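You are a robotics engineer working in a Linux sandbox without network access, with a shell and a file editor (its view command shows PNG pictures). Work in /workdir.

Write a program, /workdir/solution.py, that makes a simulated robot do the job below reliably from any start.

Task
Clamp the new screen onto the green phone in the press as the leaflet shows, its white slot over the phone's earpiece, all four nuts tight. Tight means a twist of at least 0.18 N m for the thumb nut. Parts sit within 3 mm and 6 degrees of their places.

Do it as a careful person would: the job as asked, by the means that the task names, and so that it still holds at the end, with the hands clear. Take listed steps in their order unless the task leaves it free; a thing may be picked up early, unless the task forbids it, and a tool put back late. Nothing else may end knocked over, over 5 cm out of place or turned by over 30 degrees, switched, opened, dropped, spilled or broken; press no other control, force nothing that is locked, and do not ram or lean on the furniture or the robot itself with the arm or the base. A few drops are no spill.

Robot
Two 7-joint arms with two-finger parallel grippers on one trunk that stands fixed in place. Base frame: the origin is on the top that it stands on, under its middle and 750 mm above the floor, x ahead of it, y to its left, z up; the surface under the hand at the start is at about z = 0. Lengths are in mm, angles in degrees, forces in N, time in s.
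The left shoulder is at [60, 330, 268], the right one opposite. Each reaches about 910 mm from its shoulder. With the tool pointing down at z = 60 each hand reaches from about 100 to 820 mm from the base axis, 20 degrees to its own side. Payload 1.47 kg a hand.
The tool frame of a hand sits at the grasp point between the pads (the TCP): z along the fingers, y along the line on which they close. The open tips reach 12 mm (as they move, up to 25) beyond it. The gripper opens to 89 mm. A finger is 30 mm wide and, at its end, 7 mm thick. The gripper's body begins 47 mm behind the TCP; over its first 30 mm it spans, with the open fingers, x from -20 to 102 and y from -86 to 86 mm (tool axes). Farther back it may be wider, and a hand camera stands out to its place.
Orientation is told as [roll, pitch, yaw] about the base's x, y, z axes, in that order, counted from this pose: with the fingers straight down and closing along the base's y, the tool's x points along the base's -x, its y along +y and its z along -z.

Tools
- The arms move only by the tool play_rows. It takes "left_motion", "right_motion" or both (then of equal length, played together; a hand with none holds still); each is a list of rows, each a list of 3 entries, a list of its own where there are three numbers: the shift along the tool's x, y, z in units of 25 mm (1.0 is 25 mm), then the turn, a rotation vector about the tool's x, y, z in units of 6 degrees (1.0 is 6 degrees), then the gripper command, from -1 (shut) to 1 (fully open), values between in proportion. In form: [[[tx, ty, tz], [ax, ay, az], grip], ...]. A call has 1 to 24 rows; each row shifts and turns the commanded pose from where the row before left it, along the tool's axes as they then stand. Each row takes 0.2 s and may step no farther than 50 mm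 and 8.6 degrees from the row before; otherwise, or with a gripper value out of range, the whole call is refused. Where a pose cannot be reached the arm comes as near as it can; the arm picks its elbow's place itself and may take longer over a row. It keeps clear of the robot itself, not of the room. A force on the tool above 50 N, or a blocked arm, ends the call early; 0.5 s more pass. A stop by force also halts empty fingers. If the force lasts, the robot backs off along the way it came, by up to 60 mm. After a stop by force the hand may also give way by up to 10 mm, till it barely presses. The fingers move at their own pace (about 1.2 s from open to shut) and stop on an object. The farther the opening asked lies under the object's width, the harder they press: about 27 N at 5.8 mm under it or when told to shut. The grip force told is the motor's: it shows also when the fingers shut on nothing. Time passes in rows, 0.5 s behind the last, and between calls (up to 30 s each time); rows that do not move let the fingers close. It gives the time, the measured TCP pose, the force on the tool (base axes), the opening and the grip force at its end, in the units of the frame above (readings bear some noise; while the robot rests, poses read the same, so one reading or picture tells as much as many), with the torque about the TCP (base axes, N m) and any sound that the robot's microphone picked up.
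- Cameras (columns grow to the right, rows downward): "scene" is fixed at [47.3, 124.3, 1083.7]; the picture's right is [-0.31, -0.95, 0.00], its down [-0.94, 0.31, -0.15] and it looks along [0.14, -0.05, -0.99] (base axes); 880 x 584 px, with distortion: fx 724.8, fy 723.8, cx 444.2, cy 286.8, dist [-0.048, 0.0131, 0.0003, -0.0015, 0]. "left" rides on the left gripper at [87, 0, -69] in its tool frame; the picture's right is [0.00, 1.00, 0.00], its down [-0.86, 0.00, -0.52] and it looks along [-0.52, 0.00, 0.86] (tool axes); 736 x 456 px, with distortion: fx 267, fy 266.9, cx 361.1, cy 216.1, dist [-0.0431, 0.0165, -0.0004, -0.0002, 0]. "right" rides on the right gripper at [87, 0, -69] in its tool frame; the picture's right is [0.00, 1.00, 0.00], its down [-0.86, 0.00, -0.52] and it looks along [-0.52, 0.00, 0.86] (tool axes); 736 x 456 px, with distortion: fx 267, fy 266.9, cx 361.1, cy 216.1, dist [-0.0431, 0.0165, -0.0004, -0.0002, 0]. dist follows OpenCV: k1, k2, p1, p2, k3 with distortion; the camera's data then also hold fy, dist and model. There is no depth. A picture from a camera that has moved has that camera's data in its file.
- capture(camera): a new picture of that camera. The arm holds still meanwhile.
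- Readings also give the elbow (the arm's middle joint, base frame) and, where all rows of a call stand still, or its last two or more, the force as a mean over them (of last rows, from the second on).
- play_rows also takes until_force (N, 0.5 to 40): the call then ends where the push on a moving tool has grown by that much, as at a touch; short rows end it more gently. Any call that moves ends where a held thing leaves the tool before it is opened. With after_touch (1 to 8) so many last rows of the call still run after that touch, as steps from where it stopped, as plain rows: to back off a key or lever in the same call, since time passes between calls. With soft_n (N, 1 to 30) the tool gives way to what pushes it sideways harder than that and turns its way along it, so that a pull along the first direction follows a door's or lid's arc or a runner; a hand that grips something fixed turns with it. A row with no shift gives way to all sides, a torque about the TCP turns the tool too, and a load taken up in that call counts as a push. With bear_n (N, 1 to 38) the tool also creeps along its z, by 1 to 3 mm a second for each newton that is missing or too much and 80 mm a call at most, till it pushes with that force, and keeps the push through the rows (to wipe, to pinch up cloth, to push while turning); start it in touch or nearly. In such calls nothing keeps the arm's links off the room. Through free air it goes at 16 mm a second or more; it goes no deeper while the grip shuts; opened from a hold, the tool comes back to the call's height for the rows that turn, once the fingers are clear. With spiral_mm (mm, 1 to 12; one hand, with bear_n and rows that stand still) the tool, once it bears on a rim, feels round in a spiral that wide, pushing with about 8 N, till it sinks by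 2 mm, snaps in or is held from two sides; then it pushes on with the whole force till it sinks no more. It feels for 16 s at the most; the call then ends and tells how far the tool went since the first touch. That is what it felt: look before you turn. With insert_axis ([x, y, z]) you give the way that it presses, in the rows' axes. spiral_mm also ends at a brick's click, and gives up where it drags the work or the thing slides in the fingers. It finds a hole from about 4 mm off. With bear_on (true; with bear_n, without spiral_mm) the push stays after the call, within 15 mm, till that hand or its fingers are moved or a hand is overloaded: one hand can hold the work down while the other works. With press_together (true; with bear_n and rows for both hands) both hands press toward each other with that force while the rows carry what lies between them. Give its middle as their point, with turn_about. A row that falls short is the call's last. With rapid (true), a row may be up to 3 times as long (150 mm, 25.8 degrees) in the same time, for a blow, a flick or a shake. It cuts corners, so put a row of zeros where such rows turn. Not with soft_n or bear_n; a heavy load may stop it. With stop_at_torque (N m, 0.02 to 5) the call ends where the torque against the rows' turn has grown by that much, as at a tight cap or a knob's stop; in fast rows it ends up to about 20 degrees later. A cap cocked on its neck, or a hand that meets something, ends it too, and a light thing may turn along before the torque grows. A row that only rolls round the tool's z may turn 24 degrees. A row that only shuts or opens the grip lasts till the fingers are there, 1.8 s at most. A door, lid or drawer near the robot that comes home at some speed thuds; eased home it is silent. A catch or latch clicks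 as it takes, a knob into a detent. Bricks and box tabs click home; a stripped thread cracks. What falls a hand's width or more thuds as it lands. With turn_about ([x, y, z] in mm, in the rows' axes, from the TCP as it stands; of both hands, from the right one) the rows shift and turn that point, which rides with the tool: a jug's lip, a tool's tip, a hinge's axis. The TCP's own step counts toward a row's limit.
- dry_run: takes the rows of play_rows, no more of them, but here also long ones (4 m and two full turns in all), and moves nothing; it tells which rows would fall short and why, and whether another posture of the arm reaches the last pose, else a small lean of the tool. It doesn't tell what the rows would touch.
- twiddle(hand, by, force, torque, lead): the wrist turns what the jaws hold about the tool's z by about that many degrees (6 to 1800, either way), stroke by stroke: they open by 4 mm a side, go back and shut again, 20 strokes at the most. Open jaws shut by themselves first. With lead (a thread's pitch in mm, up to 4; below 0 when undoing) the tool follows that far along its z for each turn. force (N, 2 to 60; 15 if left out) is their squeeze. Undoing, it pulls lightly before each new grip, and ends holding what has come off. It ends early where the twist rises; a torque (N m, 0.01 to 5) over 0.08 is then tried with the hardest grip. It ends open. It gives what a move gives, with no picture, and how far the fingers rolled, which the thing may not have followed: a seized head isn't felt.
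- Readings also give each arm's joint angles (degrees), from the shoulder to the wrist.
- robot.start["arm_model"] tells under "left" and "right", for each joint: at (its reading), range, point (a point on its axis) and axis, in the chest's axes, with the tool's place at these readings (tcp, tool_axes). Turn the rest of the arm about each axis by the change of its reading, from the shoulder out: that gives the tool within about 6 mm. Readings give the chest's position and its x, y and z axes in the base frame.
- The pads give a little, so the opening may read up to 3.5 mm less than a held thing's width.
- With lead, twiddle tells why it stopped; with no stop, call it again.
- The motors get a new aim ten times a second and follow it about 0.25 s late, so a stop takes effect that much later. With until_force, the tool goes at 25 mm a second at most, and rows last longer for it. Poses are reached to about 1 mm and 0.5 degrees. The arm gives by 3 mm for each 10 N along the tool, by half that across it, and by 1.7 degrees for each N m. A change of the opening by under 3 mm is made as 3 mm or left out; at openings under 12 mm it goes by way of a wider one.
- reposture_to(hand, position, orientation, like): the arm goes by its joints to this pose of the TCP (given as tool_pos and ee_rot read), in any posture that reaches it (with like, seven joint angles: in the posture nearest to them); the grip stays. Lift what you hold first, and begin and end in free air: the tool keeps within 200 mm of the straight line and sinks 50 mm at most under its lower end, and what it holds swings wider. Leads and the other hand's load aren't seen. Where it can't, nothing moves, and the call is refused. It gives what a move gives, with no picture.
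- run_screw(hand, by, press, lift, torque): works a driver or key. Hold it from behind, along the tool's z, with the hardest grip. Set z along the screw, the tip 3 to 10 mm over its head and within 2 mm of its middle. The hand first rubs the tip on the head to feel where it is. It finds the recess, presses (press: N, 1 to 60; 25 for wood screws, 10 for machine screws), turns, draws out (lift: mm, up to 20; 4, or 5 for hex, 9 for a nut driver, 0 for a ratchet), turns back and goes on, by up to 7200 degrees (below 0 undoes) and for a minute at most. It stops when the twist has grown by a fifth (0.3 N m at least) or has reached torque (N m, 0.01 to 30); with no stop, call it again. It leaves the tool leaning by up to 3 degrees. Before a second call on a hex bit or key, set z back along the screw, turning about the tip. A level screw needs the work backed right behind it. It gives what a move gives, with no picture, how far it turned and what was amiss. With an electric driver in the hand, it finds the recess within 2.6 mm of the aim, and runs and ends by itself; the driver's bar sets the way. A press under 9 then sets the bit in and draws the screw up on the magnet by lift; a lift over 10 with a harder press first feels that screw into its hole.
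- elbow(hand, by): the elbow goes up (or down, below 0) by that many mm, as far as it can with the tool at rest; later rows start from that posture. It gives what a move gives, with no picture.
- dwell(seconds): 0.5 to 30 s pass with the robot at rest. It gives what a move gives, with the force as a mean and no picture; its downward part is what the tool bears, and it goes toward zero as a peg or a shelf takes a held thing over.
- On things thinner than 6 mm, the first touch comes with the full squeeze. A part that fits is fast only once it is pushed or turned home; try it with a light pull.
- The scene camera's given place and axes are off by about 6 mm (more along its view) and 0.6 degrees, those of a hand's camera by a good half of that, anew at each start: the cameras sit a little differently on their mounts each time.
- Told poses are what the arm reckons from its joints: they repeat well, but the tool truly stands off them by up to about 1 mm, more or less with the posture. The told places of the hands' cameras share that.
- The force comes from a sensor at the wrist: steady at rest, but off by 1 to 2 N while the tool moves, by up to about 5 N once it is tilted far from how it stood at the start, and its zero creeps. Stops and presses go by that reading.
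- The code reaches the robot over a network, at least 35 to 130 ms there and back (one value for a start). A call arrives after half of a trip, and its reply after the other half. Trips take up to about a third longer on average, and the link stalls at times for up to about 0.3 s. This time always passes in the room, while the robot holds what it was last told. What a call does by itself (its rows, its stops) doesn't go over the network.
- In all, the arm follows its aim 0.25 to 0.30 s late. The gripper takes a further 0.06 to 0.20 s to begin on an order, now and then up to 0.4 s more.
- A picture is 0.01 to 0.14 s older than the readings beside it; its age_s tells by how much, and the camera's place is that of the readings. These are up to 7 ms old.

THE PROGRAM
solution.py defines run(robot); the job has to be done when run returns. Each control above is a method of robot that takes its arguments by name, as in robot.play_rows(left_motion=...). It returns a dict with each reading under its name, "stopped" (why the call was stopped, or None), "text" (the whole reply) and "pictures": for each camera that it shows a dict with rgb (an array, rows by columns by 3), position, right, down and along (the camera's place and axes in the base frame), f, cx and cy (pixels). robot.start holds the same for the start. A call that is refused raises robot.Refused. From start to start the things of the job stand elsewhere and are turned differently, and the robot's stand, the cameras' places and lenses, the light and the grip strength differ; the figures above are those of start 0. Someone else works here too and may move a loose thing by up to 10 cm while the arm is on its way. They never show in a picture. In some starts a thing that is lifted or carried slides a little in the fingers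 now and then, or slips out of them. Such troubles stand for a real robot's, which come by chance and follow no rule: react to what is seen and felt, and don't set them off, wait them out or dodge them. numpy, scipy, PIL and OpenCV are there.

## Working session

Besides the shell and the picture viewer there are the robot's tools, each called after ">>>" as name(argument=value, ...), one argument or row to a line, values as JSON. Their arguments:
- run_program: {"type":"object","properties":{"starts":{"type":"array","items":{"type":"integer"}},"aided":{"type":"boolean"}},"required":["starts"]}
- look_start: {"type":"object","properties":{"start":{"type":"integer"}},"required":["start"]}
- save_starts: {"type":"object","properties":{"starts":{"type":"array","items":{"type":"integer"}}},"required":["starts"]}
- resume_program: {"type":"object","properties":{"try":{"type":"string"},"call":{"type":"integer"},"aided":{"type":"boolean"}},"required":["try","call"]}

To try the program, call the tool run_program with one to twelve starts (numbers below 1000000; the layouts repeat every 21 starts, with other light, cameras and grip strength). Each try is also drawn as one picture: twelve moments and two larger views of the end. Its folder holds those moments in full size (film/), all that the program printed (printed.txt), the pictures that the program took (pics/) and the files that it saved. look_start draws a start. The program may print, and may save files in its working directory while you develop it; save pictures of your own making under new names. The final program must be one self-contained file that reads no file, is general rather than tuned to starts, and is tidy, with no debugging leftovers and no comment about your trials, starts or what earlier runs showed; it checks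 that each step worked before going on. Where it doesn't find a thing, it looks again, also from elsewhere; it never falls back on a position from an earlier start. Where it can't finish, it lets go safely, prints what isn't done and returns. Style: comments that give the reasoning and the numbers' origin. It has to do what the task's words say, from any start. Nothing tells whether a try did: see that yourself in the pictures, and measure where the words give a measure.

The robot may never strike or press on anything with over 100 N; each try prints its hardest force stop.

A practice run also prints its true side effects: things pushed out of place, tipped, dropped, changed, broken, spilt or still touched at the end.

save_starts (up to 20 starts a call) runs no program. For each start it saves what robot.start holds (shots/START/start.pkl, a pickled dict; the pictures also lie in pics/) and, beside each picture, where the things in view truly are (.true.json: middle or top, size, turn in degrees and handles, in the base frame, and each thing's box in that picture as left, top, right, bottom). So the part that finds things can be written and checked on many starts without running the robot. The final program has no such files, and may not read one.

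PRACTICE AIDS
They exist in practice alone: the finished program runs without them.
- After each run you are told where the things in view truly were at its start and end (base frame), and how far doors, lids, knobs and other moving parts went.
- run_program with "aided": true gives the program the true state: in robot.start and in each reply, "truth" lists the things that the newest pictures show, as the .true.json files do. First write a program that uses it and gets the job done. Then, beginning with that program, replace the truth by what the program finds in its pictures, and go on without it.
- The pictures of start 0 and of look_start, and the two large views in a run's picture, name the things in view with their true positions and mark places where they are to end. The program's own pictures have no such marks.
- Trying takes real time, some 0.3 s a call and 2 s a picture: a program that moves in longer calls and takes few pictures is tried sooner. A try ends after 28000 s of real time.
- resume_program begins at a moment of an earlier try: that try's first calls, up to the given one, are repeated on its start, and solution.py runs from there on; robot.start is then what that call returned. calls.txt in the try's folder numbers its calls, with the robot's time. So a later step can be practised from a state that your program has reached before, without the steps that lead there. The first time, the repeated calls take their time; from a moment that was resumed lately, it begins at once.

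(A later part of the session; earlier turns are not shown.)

View /tmp/v.png

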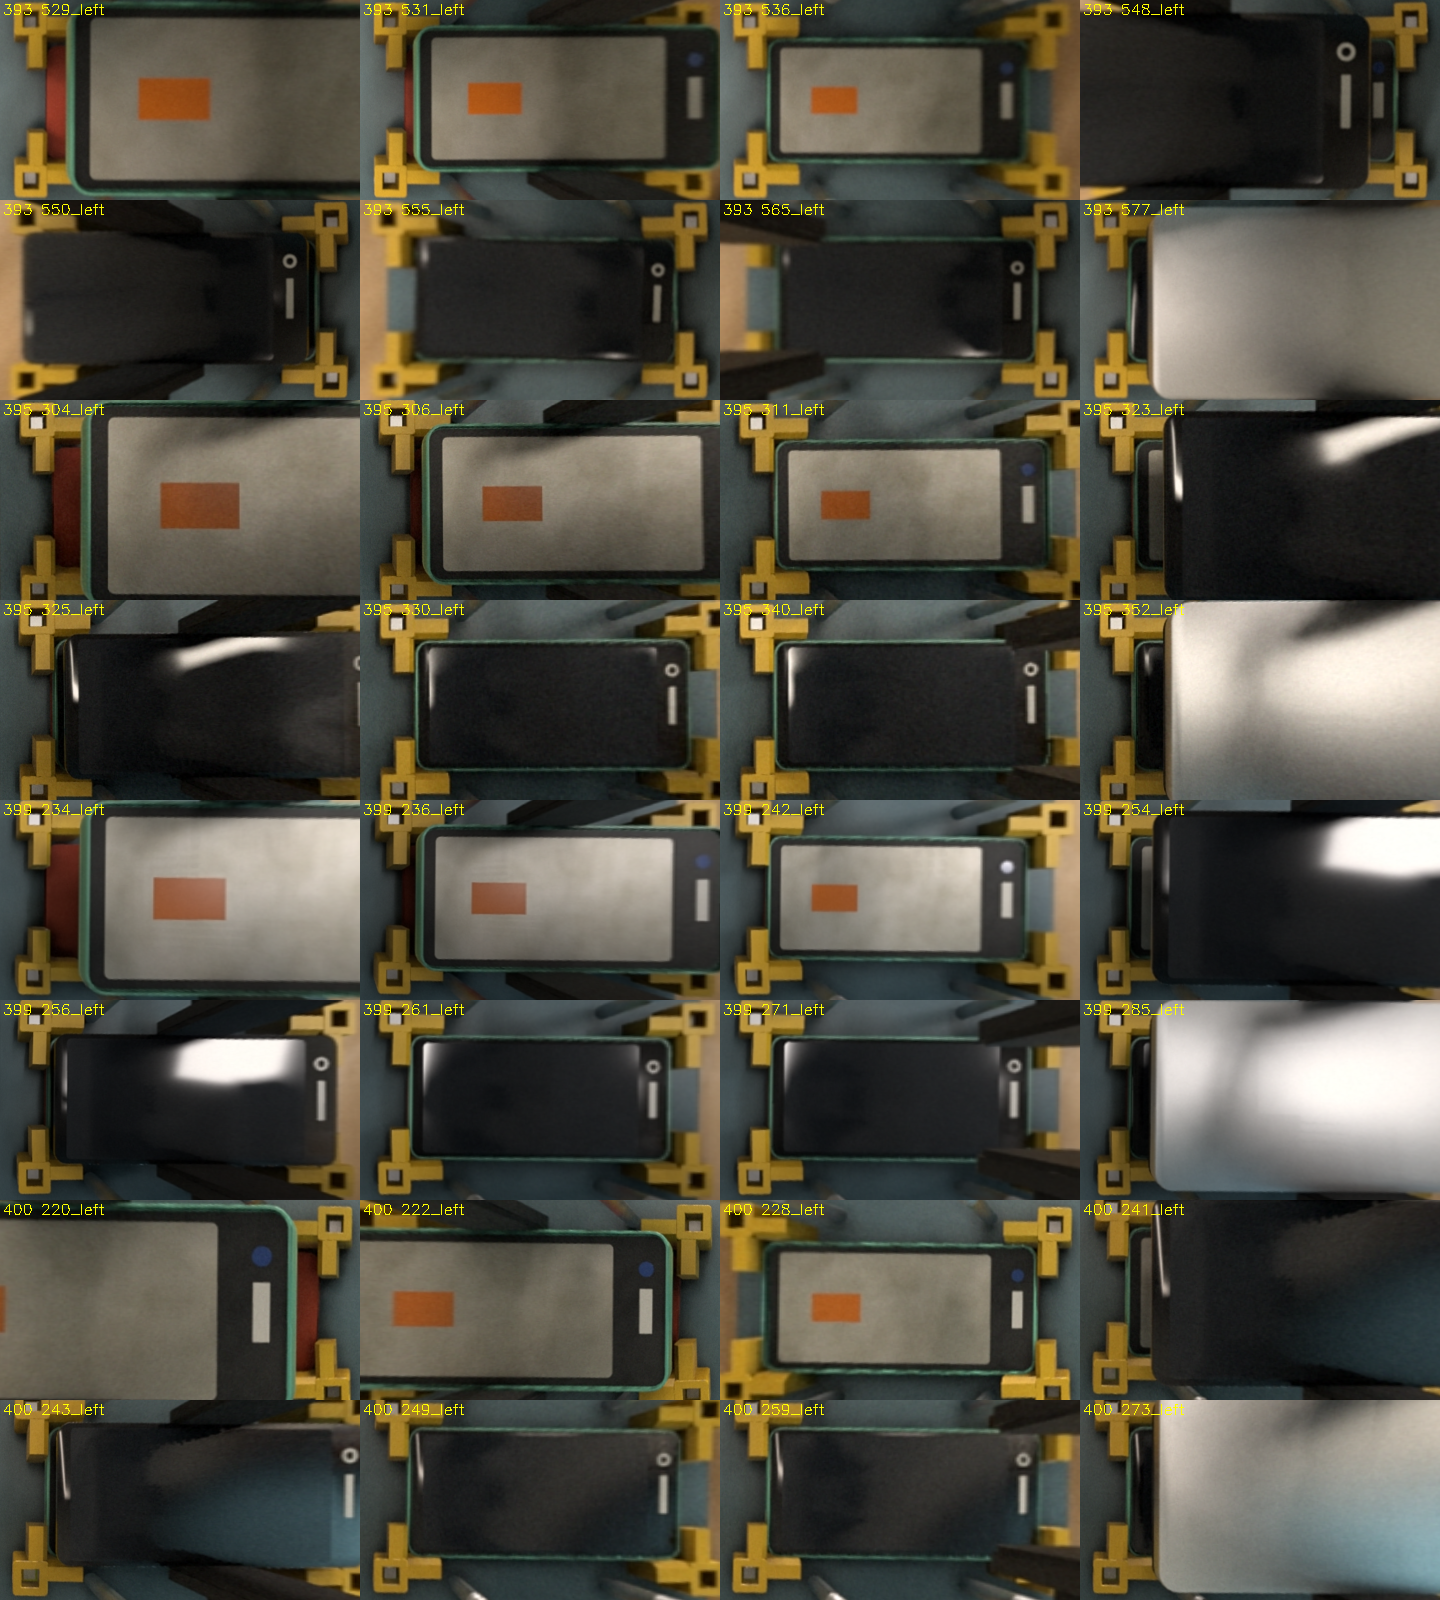

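>>> run_program(
  starts=[403,404,405,406,407,408,409,410,411,412],
)

```text
start 403: the program ran to its end; ended at 1595 s after 1000 calls; force stops 1, the hardest at 50 N; side effects: none; picture: runs/068_start403/film.png
truly, at the start (base frame, mm): press base middle [368.0, 370.0, 32.0], turned -57.0 degrees; corner stop middle [68.0, 152.0, 10.0], turned 2.0 degrees; corner stop middle [212.0, 365.0, 10.0], turned -64.0 degrees; corner stop middle [187.0, 274.0, 10.0], turned 26.0 degrees; silicone pad middle [375.0, 156.0, 3.0], turned -8.0 degrees; screenless phone middle [229.0, 551.0, 4.0], turned 6.0 degrees; new screen middle [349.0, 575.0, 13.0], turned -92.0 degrees; press plate middle [469.0, 682.0, 5.0], turned 165.0 degrees; clamp bar middle [341.0, 226.0, 6.0], turned -91.0 degrees; clamp bar middle [143.0, 219.0, 6.0], turned -95.0 degrees; thick washer middle [242.0, 103.0, 12.0], turned -90.0 degrees; thick washer middle [292.0, 103.0, 12.0], turned -90.0 degrees; thick washer middle [342.0, 103.0, 12.0], turned -90.0 degrees; thick washer middle [381.0, 102.0, 12.0], turned -92.0 degrees; thumb nut middle [127.0, 46.0, 8.0], turned -105.0 degrees; thumb nut middle [562.0, 33.0, 8.0], turned -33.0 degrees
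truly, at the end (base frame, mm): press base middle [369.0, 370.0, 32.0], turned -56.0 degrees; corner stop middle [379.0, 296.0, 24.0], turned -147.0 degrees; corner stop middle [358.0, 444.0, 24.0], turned 36.0 degrees; corner stop middle [433.0, 333.0, 24.0], turned -57.0 degrees; corner stop middle [304.0, 408.0, 24.0], turned 124.0 degrees; silicone pad middle [370.0, 372.0, 16.0], turned -56.0 degrees; screenless phone middle [369.0, 370.0, 23.0], turned -56.0 degrees; new screen middle [369.0, 370.0, 27.0], turned -56.0 degrees; press plate middle [370.0, 370.0, 33.0], turned 124.0 degrees; clamp bar middle [392.0, 337.0, 44.0], turned -56.0 degrees; clamp bar middle [347.0, 403.0, 44.0], turned -56.0 degrees; thick washer middle [307.0, 376.0, 52.0], turned 11.0 degrees; thick washer middle [386.0, 430.0, 52.0], turned -25.0 degrees; thick washer middle [352.0, 311.0, 52.0], turned -56.0 degrees; thick washer middle [430.0, 364.0, 52.0], turned -60.0 degrees; thumb nut middle [307.0, 377.0, 62.0], turned -131.0 degrees
The screen is clamped on the phone, and all four nuts are tight.

start 404: the program ran to its end; ended at 1478 s after 932 calls; force stops 0; side effects: none; picture: runs/068_start404/film.png
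truly, at the start (base frame, mm): press base middle [357.0, 375.0, 32.0], turned -90.0 degrees; corner stop middle [216.0, 507.0, 10.0], turned -148.0 degrees; corner stop middle [183.0, 429.0, 10.0], turned 103.0 degrees; corner stop middle [473.0, 343.0, 10.0], turned 32.0 degrees; corner stop middle [284.0, 509.0, 10.0], turned 76.0 degrees; silicone pad middle [467.0, 170.0, 3.0], turned -90.0 degrees; screenless phone middle [103.0, 524.0, 4.0], turned 101.0 degrees; new screen middle [354.0, 580.0, 13.0], turned -90.0 degrees; press plate middle [440.0, 575.0, 5.0], turned -90.0 degrees; clamp bar middle [360.0, 203.0, 6.0], turned -41.0 degrees; clamp bar middle [178.0, 223.0, 6.0], turned 136.0 degrees; thick washer middle [247.0, 102.0, 12.0], turned -87.0 degrees; thick washer middle [292.0, 103.0, 12.0], turned -90.0 degrees; thick washer middle [342.0, 103.0, 12.0], turned -90.0 degrees; thick washer middle [392.0, 103.0, 12.0], turned -90.0 degrees; thumb nut middle [283.0, 40.0, 8.0], turned 99.0 degrees
truly, at the end (base frame, mm): press base middle [358.0, 375.0, 32.0], turned -90.0 degrees; corner stop middle [390.0, 308.0, 24.0], turned -91.0 degrees; corner stop middle [325.0, 308.0, 24.0], turned 180.0 degrees; corner stop middle [325.0, 443.0, 24.0], turned 91.0 degrees; corner stop middle [390.0, 443.0, 24.0], turned 0.0 degrees; silicone pad middle [359.0, 375.0, 16.0], turned -90.0 degrees; screenless phone middle [358.0, 375.0, 23.0], turned 90.0 degrees; press plate middle [358.0, 375.0, 33.0], turned -90.0 degrees; clamp bar middle [358.0, 335.0, 44.0], turned -90.0 degrees; clamp bar middle [358.0, 415.0, 44.0], turned -90.0 degrees; thick washer middle [310.0, 335.0, 52.0], turned -27.0 degrees; thick washer middle [405.0, 414.0, 52.0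], turned -38.0 degrees; thick washer middle [406.0, 335.0, 52.0], turned -64.0 degrees; thumb nut middle [406.0, 335.0, 62.0], turned 99.0 degrees; thumb nut middle [309.0, 415.0, 62.0], turned 110.0 degrees; thumb nut middle [310.0, 335.0, 62.0], turned 13.0 degrees
The screen is clamped on the phone, and all four nuts are tight.

start 405: the program ran to its end; ended at 1751 s after 1101 calls; force stops 0; side effects: none; picture: runs/068_start405/film.png
truly, at the start (base frame, mm): press base middle [318.0, 65.0, 32.0], turned 77.0 degrees; corner stop middle [181.0, -242.0, 10.0], turned -141.0 degrees; corner stop middle [112.0, -156.0, 10.0], turned 151.0 degrees; corner stop middle [100.0, -2.0, 10.0], turned 146.0 degrees; corner stop middle [190.0, 66.0, 10.0], turned 38.0 degrees; silicone pad middle [464.0, -100.0, 3.0], turned -91.0 degrees; screenless phone middle [273.0, 271.0, 4.0], turned -92.0 degrees; new screen middle [354.0, 280.0, 13.0], turned -90.0 degrees; press plate middle [415.0, 422.0, 5.0], turned -3.0 degrees; clamp bar middle [346.0, -86.0, 6.0], turned -95.0 degrees; clamp bar middle [327.0, -143.0, 6.0], turned -97.0 degrees; thick washer middle [242.0, -197.0, 12.0], turned -90.0 degrees; thick washer middle [292.0, -197.0, 12.0], turned -90.0 degrees; thick washer middle [342.0, -197.0, 12.0], turned -90.0 degrees; thick washer middle [392.0, -197.0, 12.0], turned -90.0 degrees; thumb nut middle [213.0, -107.0, 8.0], turned 81.0 degrees
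truly, at the end (base frame, mm): press base middle [318.0, 65.0, 32.0], turned 77.0 degrees; corner stop middle [271.0, 7.0, 24.0], turned 166.0 degrees; corner stop middle [334.0, -8.0, 24.0], turned -104.0 degrees; corner stop middle [365.0, 124.0, 24.0], turned -13.0 degrees; corner stop middle [302.0, 139.0, 24.0], turned 77.0 degrees; screenless phone middle [318.0, 65.0, 23.0], turned -103.0 degrees; press plate middle [319.0, 65.0, 33.0], turned -103.0 degrees; clamp bar middle [308.0, 26.0, 44.0], turned -103.0 degrees; clamp bar middle [327.0, 104.0, 44.0], turned -104.0 degrees; thick washer middle [279.0, 115.0, 52.0], turned -71.0 degrees; thick washer middle [373.0, 93.0, 52.0], turned -73.0 degrees; thumb nut middle [262.0, 37.0, 62.0], turned 4.0 degrees; thumb nut middle [280.0, 115.0, 62.0], turned -81.0 degrees; thumb nut middle [373.0, 93.0, 62.0], turned 57.0 degrees; thumb nut middle [355.0, 15.0, 62.0], turned -96.0 degrees; microscope base middle [362.0, -690.0, 15.0], turned -90.0 degrees
The screen is clamped on the phone, and all four nuts are tight.

start 406: the program ran to its end; ended at 1561 s after 985 calls; force stops 0; side effects: none; picture: runs/068_start406/film.png
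truly, at the start (base frame, mm): press base middle [357.0, 399.0, 32.0], turned -91.0 degrees; corner stop middle [285.0, 196.0, 10.0], turned 84.0 degrees; corner stop middle [222.0, 364.0, 10.0], turned 11.0 degrees; corner stop middle [230.0, 453.0, 10.0], turned 69.0 degrees; corner stop middle [437.0, 175.0, 10.0], turned -150.0 degrees; silicone pad middle [557.0, 59.0, 3.0], turned -66.0 degrees; screenless phone middle [113.0, 584.0, 4.0], turned -168.0 degrees; new screen middle [354.0, 580.0, 13.0], turned -90.0 degrees; press plate middle [454.0, 583.0, 5.0], turned -94.0 degrees; clamp bar middle [474.0, 383.0, 6.0], turned -172.0 degrees; clamp bar middle [150.0, 337.0, 6.0], turned 170.0 degrees; thick washer middle [242.0, 103.0, 12.0], turned -90.0 degrees; thick washer middle [292.0, 103.0, 12.0], turned -90.0 degrees; thick washer middle [342.0, 103.0, 12.0], turned -90.0 degrees; thick washer middle [392.0, 103.0, 12.0], turned -90.0 degrees; thumb nut middle [65.0, 106.0, 8.0], turned -40.0 degrees
truly, at the end (base frame, mm): press base middle [356.0, 399.0, 32.0], turned -91.0 degrees; corner stop middle [388.0, 331.0, 24.0], turned -91.0 degrees; corner stop middle [389.0, 466.0, 24.0], turned -1.0 degrees; corner stop middle [325.0, 467.0, 24.0], turned 89.0 degrees; corner stop middle [323.0, 332.0, 24.0], turned 179.0 degrees; silicone pad middle [357.0, 399.0, 16.0], turned -91.0 degrees; screenless phone middle [356.0, 399.0, 23.0], turned 89.0 degrees; press plate middle [356.0, 398.0, 33.0], turned -91.0 degrees; clamp bar middle [356.0, 438.0, 44.0], turned -91.0 degrees; clamp bar middle [356.0, 359.0, 44.0], turned 89.0 degrees; thick washer middle [308.0, 359.0, 51.0], turned -32.0 degrees; thick washer middle [309.0, 439.0,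 51.0], turned -31.0 degrees; thick washer middle [404.0, 438.0, 52.0], turned -27.0 degrees; thick washer middle [403.0, 358.0, 52.0], turned -63.0 degrees; thumb nut middle [308.0, 439.0, 61.0], turned -23.0 degrees; thumb nut middle [404.0, 438.0, 62.0], turned -174.0 degrees
The screen is clamped on the phone, and all four nuts are tight.

start 407: the program ran to its end; ended at 1437 s after 915 calls; force stops 0; side effects: none; picture: runs/068_start407/film.png
truly, at the start (base frame, mm): press base middle [353.0, 287.0, 32.0], turned 96.0 degrees; corner stop middle [195.0, 55.0, 10.0], turned 76.0 degrees; corner stop middle [264.0, 126.0, 10.0], turned -166.0 degrees; corner stop middle [260.0, 463.0, 10.0], turned 73.0 degrees; corner stop middle [181.0, 346.0, 10.0], turned 135.0 degrees; silicone pad middle [456.0, 55.0, 3.0], turned -83.0 degrees; new screen middle [354.0, 480.0, 13.0], turned -90.0 degrees; press plate middle [453.0, 505.0, 5.0], turned -64.0 degrees; clamp bar middle [125.0, 433.0, 6.0], turned -76.0 degrees; clamp bar middle [84.0, 213.0, 6.0], turned -108.0 degrees; thick washer middle [242.0, 3.0, 12.0], turned -90.0 degrees; thick washer middle [292.0, 3.0, 12.0], turned -90.0 degrees; thick washer middle [342.0, 3.0, 12.0], turned -90.0 degrees; thick washer middle [392.0, 3.0, 12.0], turned -90.0 degrees; thumb nut middle [333.0, -52.0, 8.0], turned 16.0 degrees; thumb nut middle [426.0, -72.0, 8.0], turned -95.0 degrees
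truly, at the end (base frame, mm): press base middle [352.0, 288.0, 32.0], turned 96.0 degrees; corner stop middle [392.0, 224.0, 24.0], turned -84.0 degrees; corner stop middle [327.0, 217.0, 24.0], turned -175.0 degrees; corner stop middle [378.0, 358.0, 24.0], turned 7.0 degrees; corner stop middle [313.0, 351.0, 24.0], turned 97.0 degrees; silicone pad middle [354.0, 287.0, 16.0], turned -84.0 degrees; screenless phone middle [353.0, 287.0, 23.0], turned -84.0 degrees; new screen middle [353.0, 287.0, 27.0], turned -84.0 degrees; press plate middle [353.0, 286.0, 33.0], turned -83.0 degrees; clamp bar middle [357.0, 247.0, 44.0], turned -84.0 degrees; clamp bar middle [348.0, 327.0, 44.0], turned -84.0 degrees; thick washer middle [301.0, 321.0, 52.0], turned -85.0 degrees; thick washer middle [309.0, 242.0, 52.0], turned -84.0 degrees; thick washer middle [395.0, 332.0, 52.0], turned -56.0 degrees; thick washer middle [404.0, 253.0, 52.0], turned -53.0 degrees; thumb nut middle [404.0, 253.0, 62.0], turned -40.0 degrees
The screen is clamped on the phone, and all four nuts are tight.

start 408: the program ran to its end; ended at 1666 s after 1034 calls; force stops 0; side effects: none; picture: runs/068_start408/film.png
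truly, at the start (base frame, mm): press base middle [344.0, 258.0, 32.0], turned -91.0 degrees; corner stop middle [196.0, 163.0, 10.0], turned -136.0 degrees; corner stop middle [450.0, 246.0, 10.0], turned -70.0 degrees; corner stop middle [159.0, 299.0, 10.0], turned -76.0 degrees; corner stop middle [230.0, 226.0, 10.0], turned 7.0 degrees; silicone pad middle [506.0, -65.0, 3.0], turned -131.0 degrees; screenless phone middle [189.0, 500.0, 4.0], turned 115.0 degrees; new screen middle [354.0, 480.0, 13.0], turned -90.0 degrees; press plate middle [515.0, 549.0, 5.0], turned 157.0 degrees; clamp bar middle [422.0, 130.0, 6.0], turned -87.0 degrees; clamp bar middle [325.0, 62.0, 6.0], turned -87.0 degrees; thick washer middle [245.0, 3.0, 12.0], turned -87.0 degrees; thick washer middle [292.0, 3.0, 12.0], turned -90.0 degrees; thick washer middle [342.0, 3.0, 12.0], turned -90.0 degrees; thick washer middle [392.0, 3.0, 12.0], turned -90.0 degrees; thumb nut middle [96.0, 41.0, 8.0], turned 138.0 degrees
truly, at the end (base frame, mm): press base middle [344.0, 257.0, 32.0], turned -91.0 degrees; corner stop middle [310.0, 190.0, 24.0], turned 179.0 degrees; corner stop middle [377.0, 324.0, 24.0], turned -1.0 degrees; corner stop middle [312.0, 325.0, 24.0], turned 90.0 degrees; corner stop middle [375.0, 189.0, 24.0], turned -92.0 degrees; silicone pad middle [344.0, 256.0, 16.0], turned -90.0 degrees; screenless phone middle [344.0, 257.0, 23.0], turned 89.0 degrees; press plate middle [344.0, 258.0, 33.0], turned 89.0 degrees; clamp bar middle [345.0, 297.0, 44.0], turned -91.0 degrees; clamp bar middle [344.0, 217.0, 44.0], turned -91.0 degrees; thick washer middle [296.0, 218.0, 52.0], turned -85.0 degrees; thick washer middle [391.0, 217.0, 52.0], turned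 -58.0 degrees; thumb nut middle [392.0, 296.0, 62.0], turned 114.0 degrees; thumb nut middle [296.0, 298.0, 62.0], turned -152.0 degrees; thumb nut middle [391.0, 216.0, 62.0], turned 52.0 degrees; thumb nut middle [295.0, 218.0, 62.0], turned -35.0 degrees
The screen is clamped on the phone, and all four nuts are tight.

start 409: the program ran to its end; ended at 1564 s after 983 calls; force stops 0; side effects: none; picture: runs/068_start409/film.png
truly, at the start (base frame, mm): press base middle [346.0, 318.0, 32.0], turned -103.0 degrees; corner stop middle [172.0, 260.0, 10.0], turned 0.0 degrees; corner stop middle [164.0, 445.0, 10.0], turned 129.0 degrees; corner stop middle [157.0, 317.0, 10.0], turned -115.0 degrees; silicone pad middle [497.0, 42.0, 3.0], turned -24.0 degrees; screenless phone middle [265.0, 551.0, 4.0], turned -84.0 degrees; new screen middle [353.0, 526.0, 13.0], turned -88.0 degrees; press plate middle [449.0, 516.0, 5.0], turned -90.0 degrees; clamp bar middle [342.0, 168.0, 6.0], turned -87.0 degrees; clamp bar middle [340.0, 111.0, 6.0], turned -87.0 degrees; thick washer middle [242.0, 53.0, 12.0], turned -90.0 degrees; thick washer middle [292.0, 53.0, 12.0], turned -90.0 degrees; thick washer middle [342.0, 53.0, 12.0], turned -90.0 degrees; thick washer middle [392.0, 53.0, 12.0], turned -90.0 degrees; thumb nut middle [307.0, -26.0, 8.0], turned 120.0 degrees; thumb nut middle [200.0, -38.0, 8.0], turned -150.0 degrees
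truly, at the end (base frame, mm): press base middle [347.0, 318.0, 32.0], turned -103.0 degrees; corner stop middle [363.0, 245.0, 24.0], turned -104.0 degrees; corner stop middle [394.0, 376.0, 24.0], turned -12.0 degrees; corner stop middle [300.0, 260.0, 24.0], turned 166.0 degrees; corner stop middle [330.0, 391.0, 24.0], turned 77.0 degrees; silicone pad middle [347.0, 318.0, 16.0], turned 77.0 degrees; screenless phone middle [347.0, 318.0, 23.0], turned -103.0 degrees; press plate middle [348.0, 317.0, 33.0], turned -103.0 degrees; clamp bar middle [338.0, 278.0, 44.0], turned -103.0 degrees; clamp bar middle [356.0, 357.0, 44.0], turned -103.0 degrees; thick washer middle [309.0, 367.0, 52.0], turned -13.0 degrees; thick washer middle [291.0, 290.0, 52.0], turned -73.0 degrees; thick washer middle [402.0, 346.0, 52.0], turned -43.0 degrees; thick washer middle [385.0, 268.0, 52.0], turned -73.0 degrees; thumb nut middle [384.0, 268.0, 62.0], turned 83.0 degrees; thumb nut middle [291.0, 290.0, 62.0], turned 127.0 degrees
The screen is clamped on the phone, and all four nuts are tight.

start 410: the program ran to its end; ended at 1398 s after 887 calls; force stops 0; side effects: none; picture: runs/068_start410/film.png
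truly, at the start (base frame, mm): press base middle [321.0, 64.0, 32.0], turned 14.0 degrees; corner stop middle [248.0, -67.0, 10.0], turned -123.0 degrees; corner stop middle [136.0, -9.0, 10.0], turned 113.0 degrees; corner stop middle [161.0, -69.0, 10.0], turned -117.0 degrees; corner stop middle [136.0, 143.0, 10.0], turned 122.0 degrees; silicone pad middle [465.0, -142.0, 3.0], turned -93.0 degrees; screenless phone middle [187.0, 267.0, 4.0], turned -83.0 degrees; new screen middle [354.0, 280.0, 13.0], turned -90.0 degrees; press plate middle [458.0, 409.0, 5.0], turned -81.0 degrees; clamp bar middle [83.0, -153.0, 6.0], turned 105.0 degrees; clamp bar middle [344.0, -141.0, 6.0], turned -81.0 degrees; thick washer middle [242.0, -197.0, 12.0], turned -90.0 degrees; thick washer middle [292.0, -197.0, 12.0], turned -90.0 degrees; thick washer middle [342.0, -197.0, 12.0], turned -90.0 degrees; thick washer middle [392.0, -197.0, 12.0], turned -90.0 degrees; thumb nut middle [151.0, 60.0, 8.0], turned 49.0 degrees
truly, at the end (base frame, mm): press base middle [322.0, 64.0, 32.0], turned 14.0 degrees; corner stop middle [264.0, 17.0, 24.0], turned -167.0 degrees; corner stop middle [380.0, 111.0, 24.0], turned 14.0 degrees; corner stop middle [395.0, 48.0, 24.0], turned -76.0 degrees; corner stop middle [248.0, 80.0, 24.0], turned 103.0 degrees; screenless phone middle [321.0, 64.0, 23.0], turned 13.0 degrees; new screen middle [321.0, 63.0, 27.0], turned 14.0 degrees; press plate middle [321.0, 63.0, 33.0], turned -167.0 degrees; clamp bar middle [282.0, 55.0, 44.0], turned -166.0 degrees; clamp bar middle [360.0, 73.0, 44.0], turned 14.0 degrees; thick washer middle [271.0, 101.0, 52.0], turned -76.0 degrees; thick washer middle [371.0, 27.0, 52.0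], turned -77.0 degrees; thumb nut middle [294.0, 8.0, 62.0], turned -1.0 degrees; thumb nut middle [372.0, 27.0, 62.0], turned 102.0 degrees; thumb nut middle [272.0, 101.0, 62.0], turned 116.0 degrees; thumb nut middle [349.0, 120.0, 62.0], turned -143.0 degrees
The screen is clamped on the phone, and all four nuts are tight.

start 411: the program ran to its end; ended at 1973 s after 1180 calls; force stops 0; side effects: none; picture: runs/068_start411/film.png
truly, at the start (base frame, mm): press base middle [148.0, -111.0, 32.0], turned 175.0 degrees; corner stop middle [142.0, 21.0, 10.0], turned -75.0 degrees; corner stop middle [242.0, -351.0, 10.0], turned -24.0 degrees; corner stop middle [184.0, -262.0, 10.0], turned -96.0 degrees; corner stop middle [202.0, 6.0, 10.0], turned -114.0 degrees; silicone pad middle [464.0, -210.0, 3.0], turned -93.0 degrees; screenless phone middle [198.0, 213.0, 4.0], turned -85.0 degrees; new screen middle [354.0, 180.0, 13.0], turned -90.0 degrees; press plate middle [452.0, 125.0, 5.0], turned -76.0 degrees; clamp bar middle [351.0, -162.0, 6.0], turned -91.0 degrees; clamp bar middle [424.0, -96.0, 6.0], turned -106.0 degrees; thick washer middle [242.0, -297.0, 12.0], turned -90.0 degrees; thick washer middle [292.0, -297.0, 12.0], turned -90.0 degrees; thick washer middle [342.0, -297.0, 12.0], turned -90.0 degrees; thick washer middle [392.0, -297.0, 12.0], turned -90.0 degrees; thumb nut middle [389.0, -410.0, 8.0], turned 159.0 degrees
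truly, at the end (base frame, mm): press base middle [148.0, -107.0, 32.0], turned 177.0 degrees; corner stop middle [213.0, -144.0, 24.0], turned -93.0 degrees; corner stop middle [83.0, -71.0, 24.0], turned 87.0 degrees; corner stop middle [79.0, -136.0, 24.0], turned 176.0 degrees; corner stop middle [217.0, -79.0, 24.0], turned -4.0 degrees; silicone pad middle [148.0, -106.0, 16.0], turned 177.0 degrees; screenless phone middle [148.0, -108.0, 23.0], turned -3.0 degrees; press plate middle [148.0, -107.0, 33.0], turned 176.0 degrees; clamp bar middle [188.0, -109.0, 44.0], turned 176.0 degrees; clamp bar middle [109.0, -105.0, 44.0], turned 176.0 degrees; thick washer middle [106.0, -153.0, 52.0], turned -95.0 degrees; thick washer middle [185.0, -157.0, 52.0], turned -112.0 degrees; thick washer middle [112.0, -57.0, 52.0], turned -97.0 degrees; thumb nut middle [105.0, -153.0, 62.0], turned 48.0 degrees; thumb nut middle [111.0, -57.0, 62.0], turned -35.0 degrees; thumb nut middle [191.0, -62.0, 62.0], turned -65.0 degrees
The screen is clamped on the phone, and all four nuts are tight.

start 412: the program ran to its end; ended at 1524 s after 899 calls; force stops 0; side effects: none; picture: runs/068_start412/film.png
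truly, at the start (base frame, mm): press base middle [321.0, 293.0, 32.0], turned -81.0 degrees; corner stop middle [258.0, -74.0, 10.0], turned 63.0 degrees; corner stop middle [228.0, 445.0, 10.0], turned -2.0 degrees; corner stop middle [457.0, 413.0, 10.0], turned -111.0 degrees; corner stop middle [184.0, 135.0, 10.0], turned -12.0 degrees; silicone pad middle [465.0, 175.0, 3.0], turned -102.0 degrees; screenless phone middle [184.0, 583.0, 4.0], turned 22.0 degrees; new screen middle [354.0, 480.0, 13.0], turned -90.0 degrees; press plate middle [494.0, 604.0, 5.0], turned 80.0 degrees; clamp bar middle [153.0, 230.0, 6.0], turned -82.0 degrees; clamp bar middle [310.0, 96.0, 6.0], turned -67.0 degrees; thick washer middle [242.0, 3.0, 12.0], turned -90.0 degrees; thick washer middle [292.0, 3.0, 12.0], turned -90.0 degrees; thick washer middle [342.0, 3.0, 12.0], turned -90.0 degrees; thick washer middle [392.0, 3.0, 12.0], turned -90.0 degrees; thumb nut middle [50.0, 147.0, 8.0], turned -83.0 degrees
truly, at the end (base frame, mm): press base middle [321.0, 293.0, 32.0], turned -81.0 degrees; corner stop middle [300.0, 222.0, 24.0], turned -171.0 degrees; corner stop middle [278.0, 355.0, 24.0], turned 98.0 degrees; corner stop middle [343.0, 365.0, 24.0], turned 9.0 degrees; corner stop middle [364.0, 232.0, 24.0], turned -81.0 degrees; silicone pad middle [322.0, 294.0, 16.0], turned -81.0 degrees; screenless phone middle [321.0, 293.0, 23.0], turned -80.0 degrees; new screen middle [321.0, 293.0, 27.0], turned -80.0 degrees; press plate middle [322.0, 292.0, 33.0], turned 99.0 degrees; clamp bar middle [315.0, 332.0, 44.0], turned -81.0 degrees; clamp bar middle [328.0, 254.0, 44.0], turned -81.0 degrees; thick washer middle [268.0, 324.0, 52.0], turned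 -81.0 degrees; thick washer middle [281.0, 246.0, 52.0], turned -80.0 degrees; thick washer middle [376.0, 261.0, 52.0], turned -47.0 degrees; thumb nut middle [268.0, 325.0, 62.0], turned 159.0 degrees; thumb nut middle [280.0, 246.0, 62.0], turned 119.0 degrees
The screen is clamped on the phone, and all four nuts are tight.
```

```bash
cd /workdir; python3 dev/slotcheck.py 068_start404 358 375 90 068_start405 318 65 -103 068_start406 356 399 89 068_start408 344 257 89 068_start409 347 318 -103 068_start411 148 -108 -3; python3 - <<'EOF'
import cv2
im=cv2.imread('/tmp/v.png'); cv2.imwrite('/tmp/v.png', cv2.resize(im,None,fx=.7,fy=.7,interpolation=cv2.INTER_AREA))
EOF
cut -d' ' -f4- runs/068_start403/calls.txt | sort | uniq -c; cat runs/068_start403/printed.txt
```

```text
    166 capture
     25 dry_run
    708 play_rows
    101 reposture_to
The screen is clamped on the phone, and all four nuts are tight.
```

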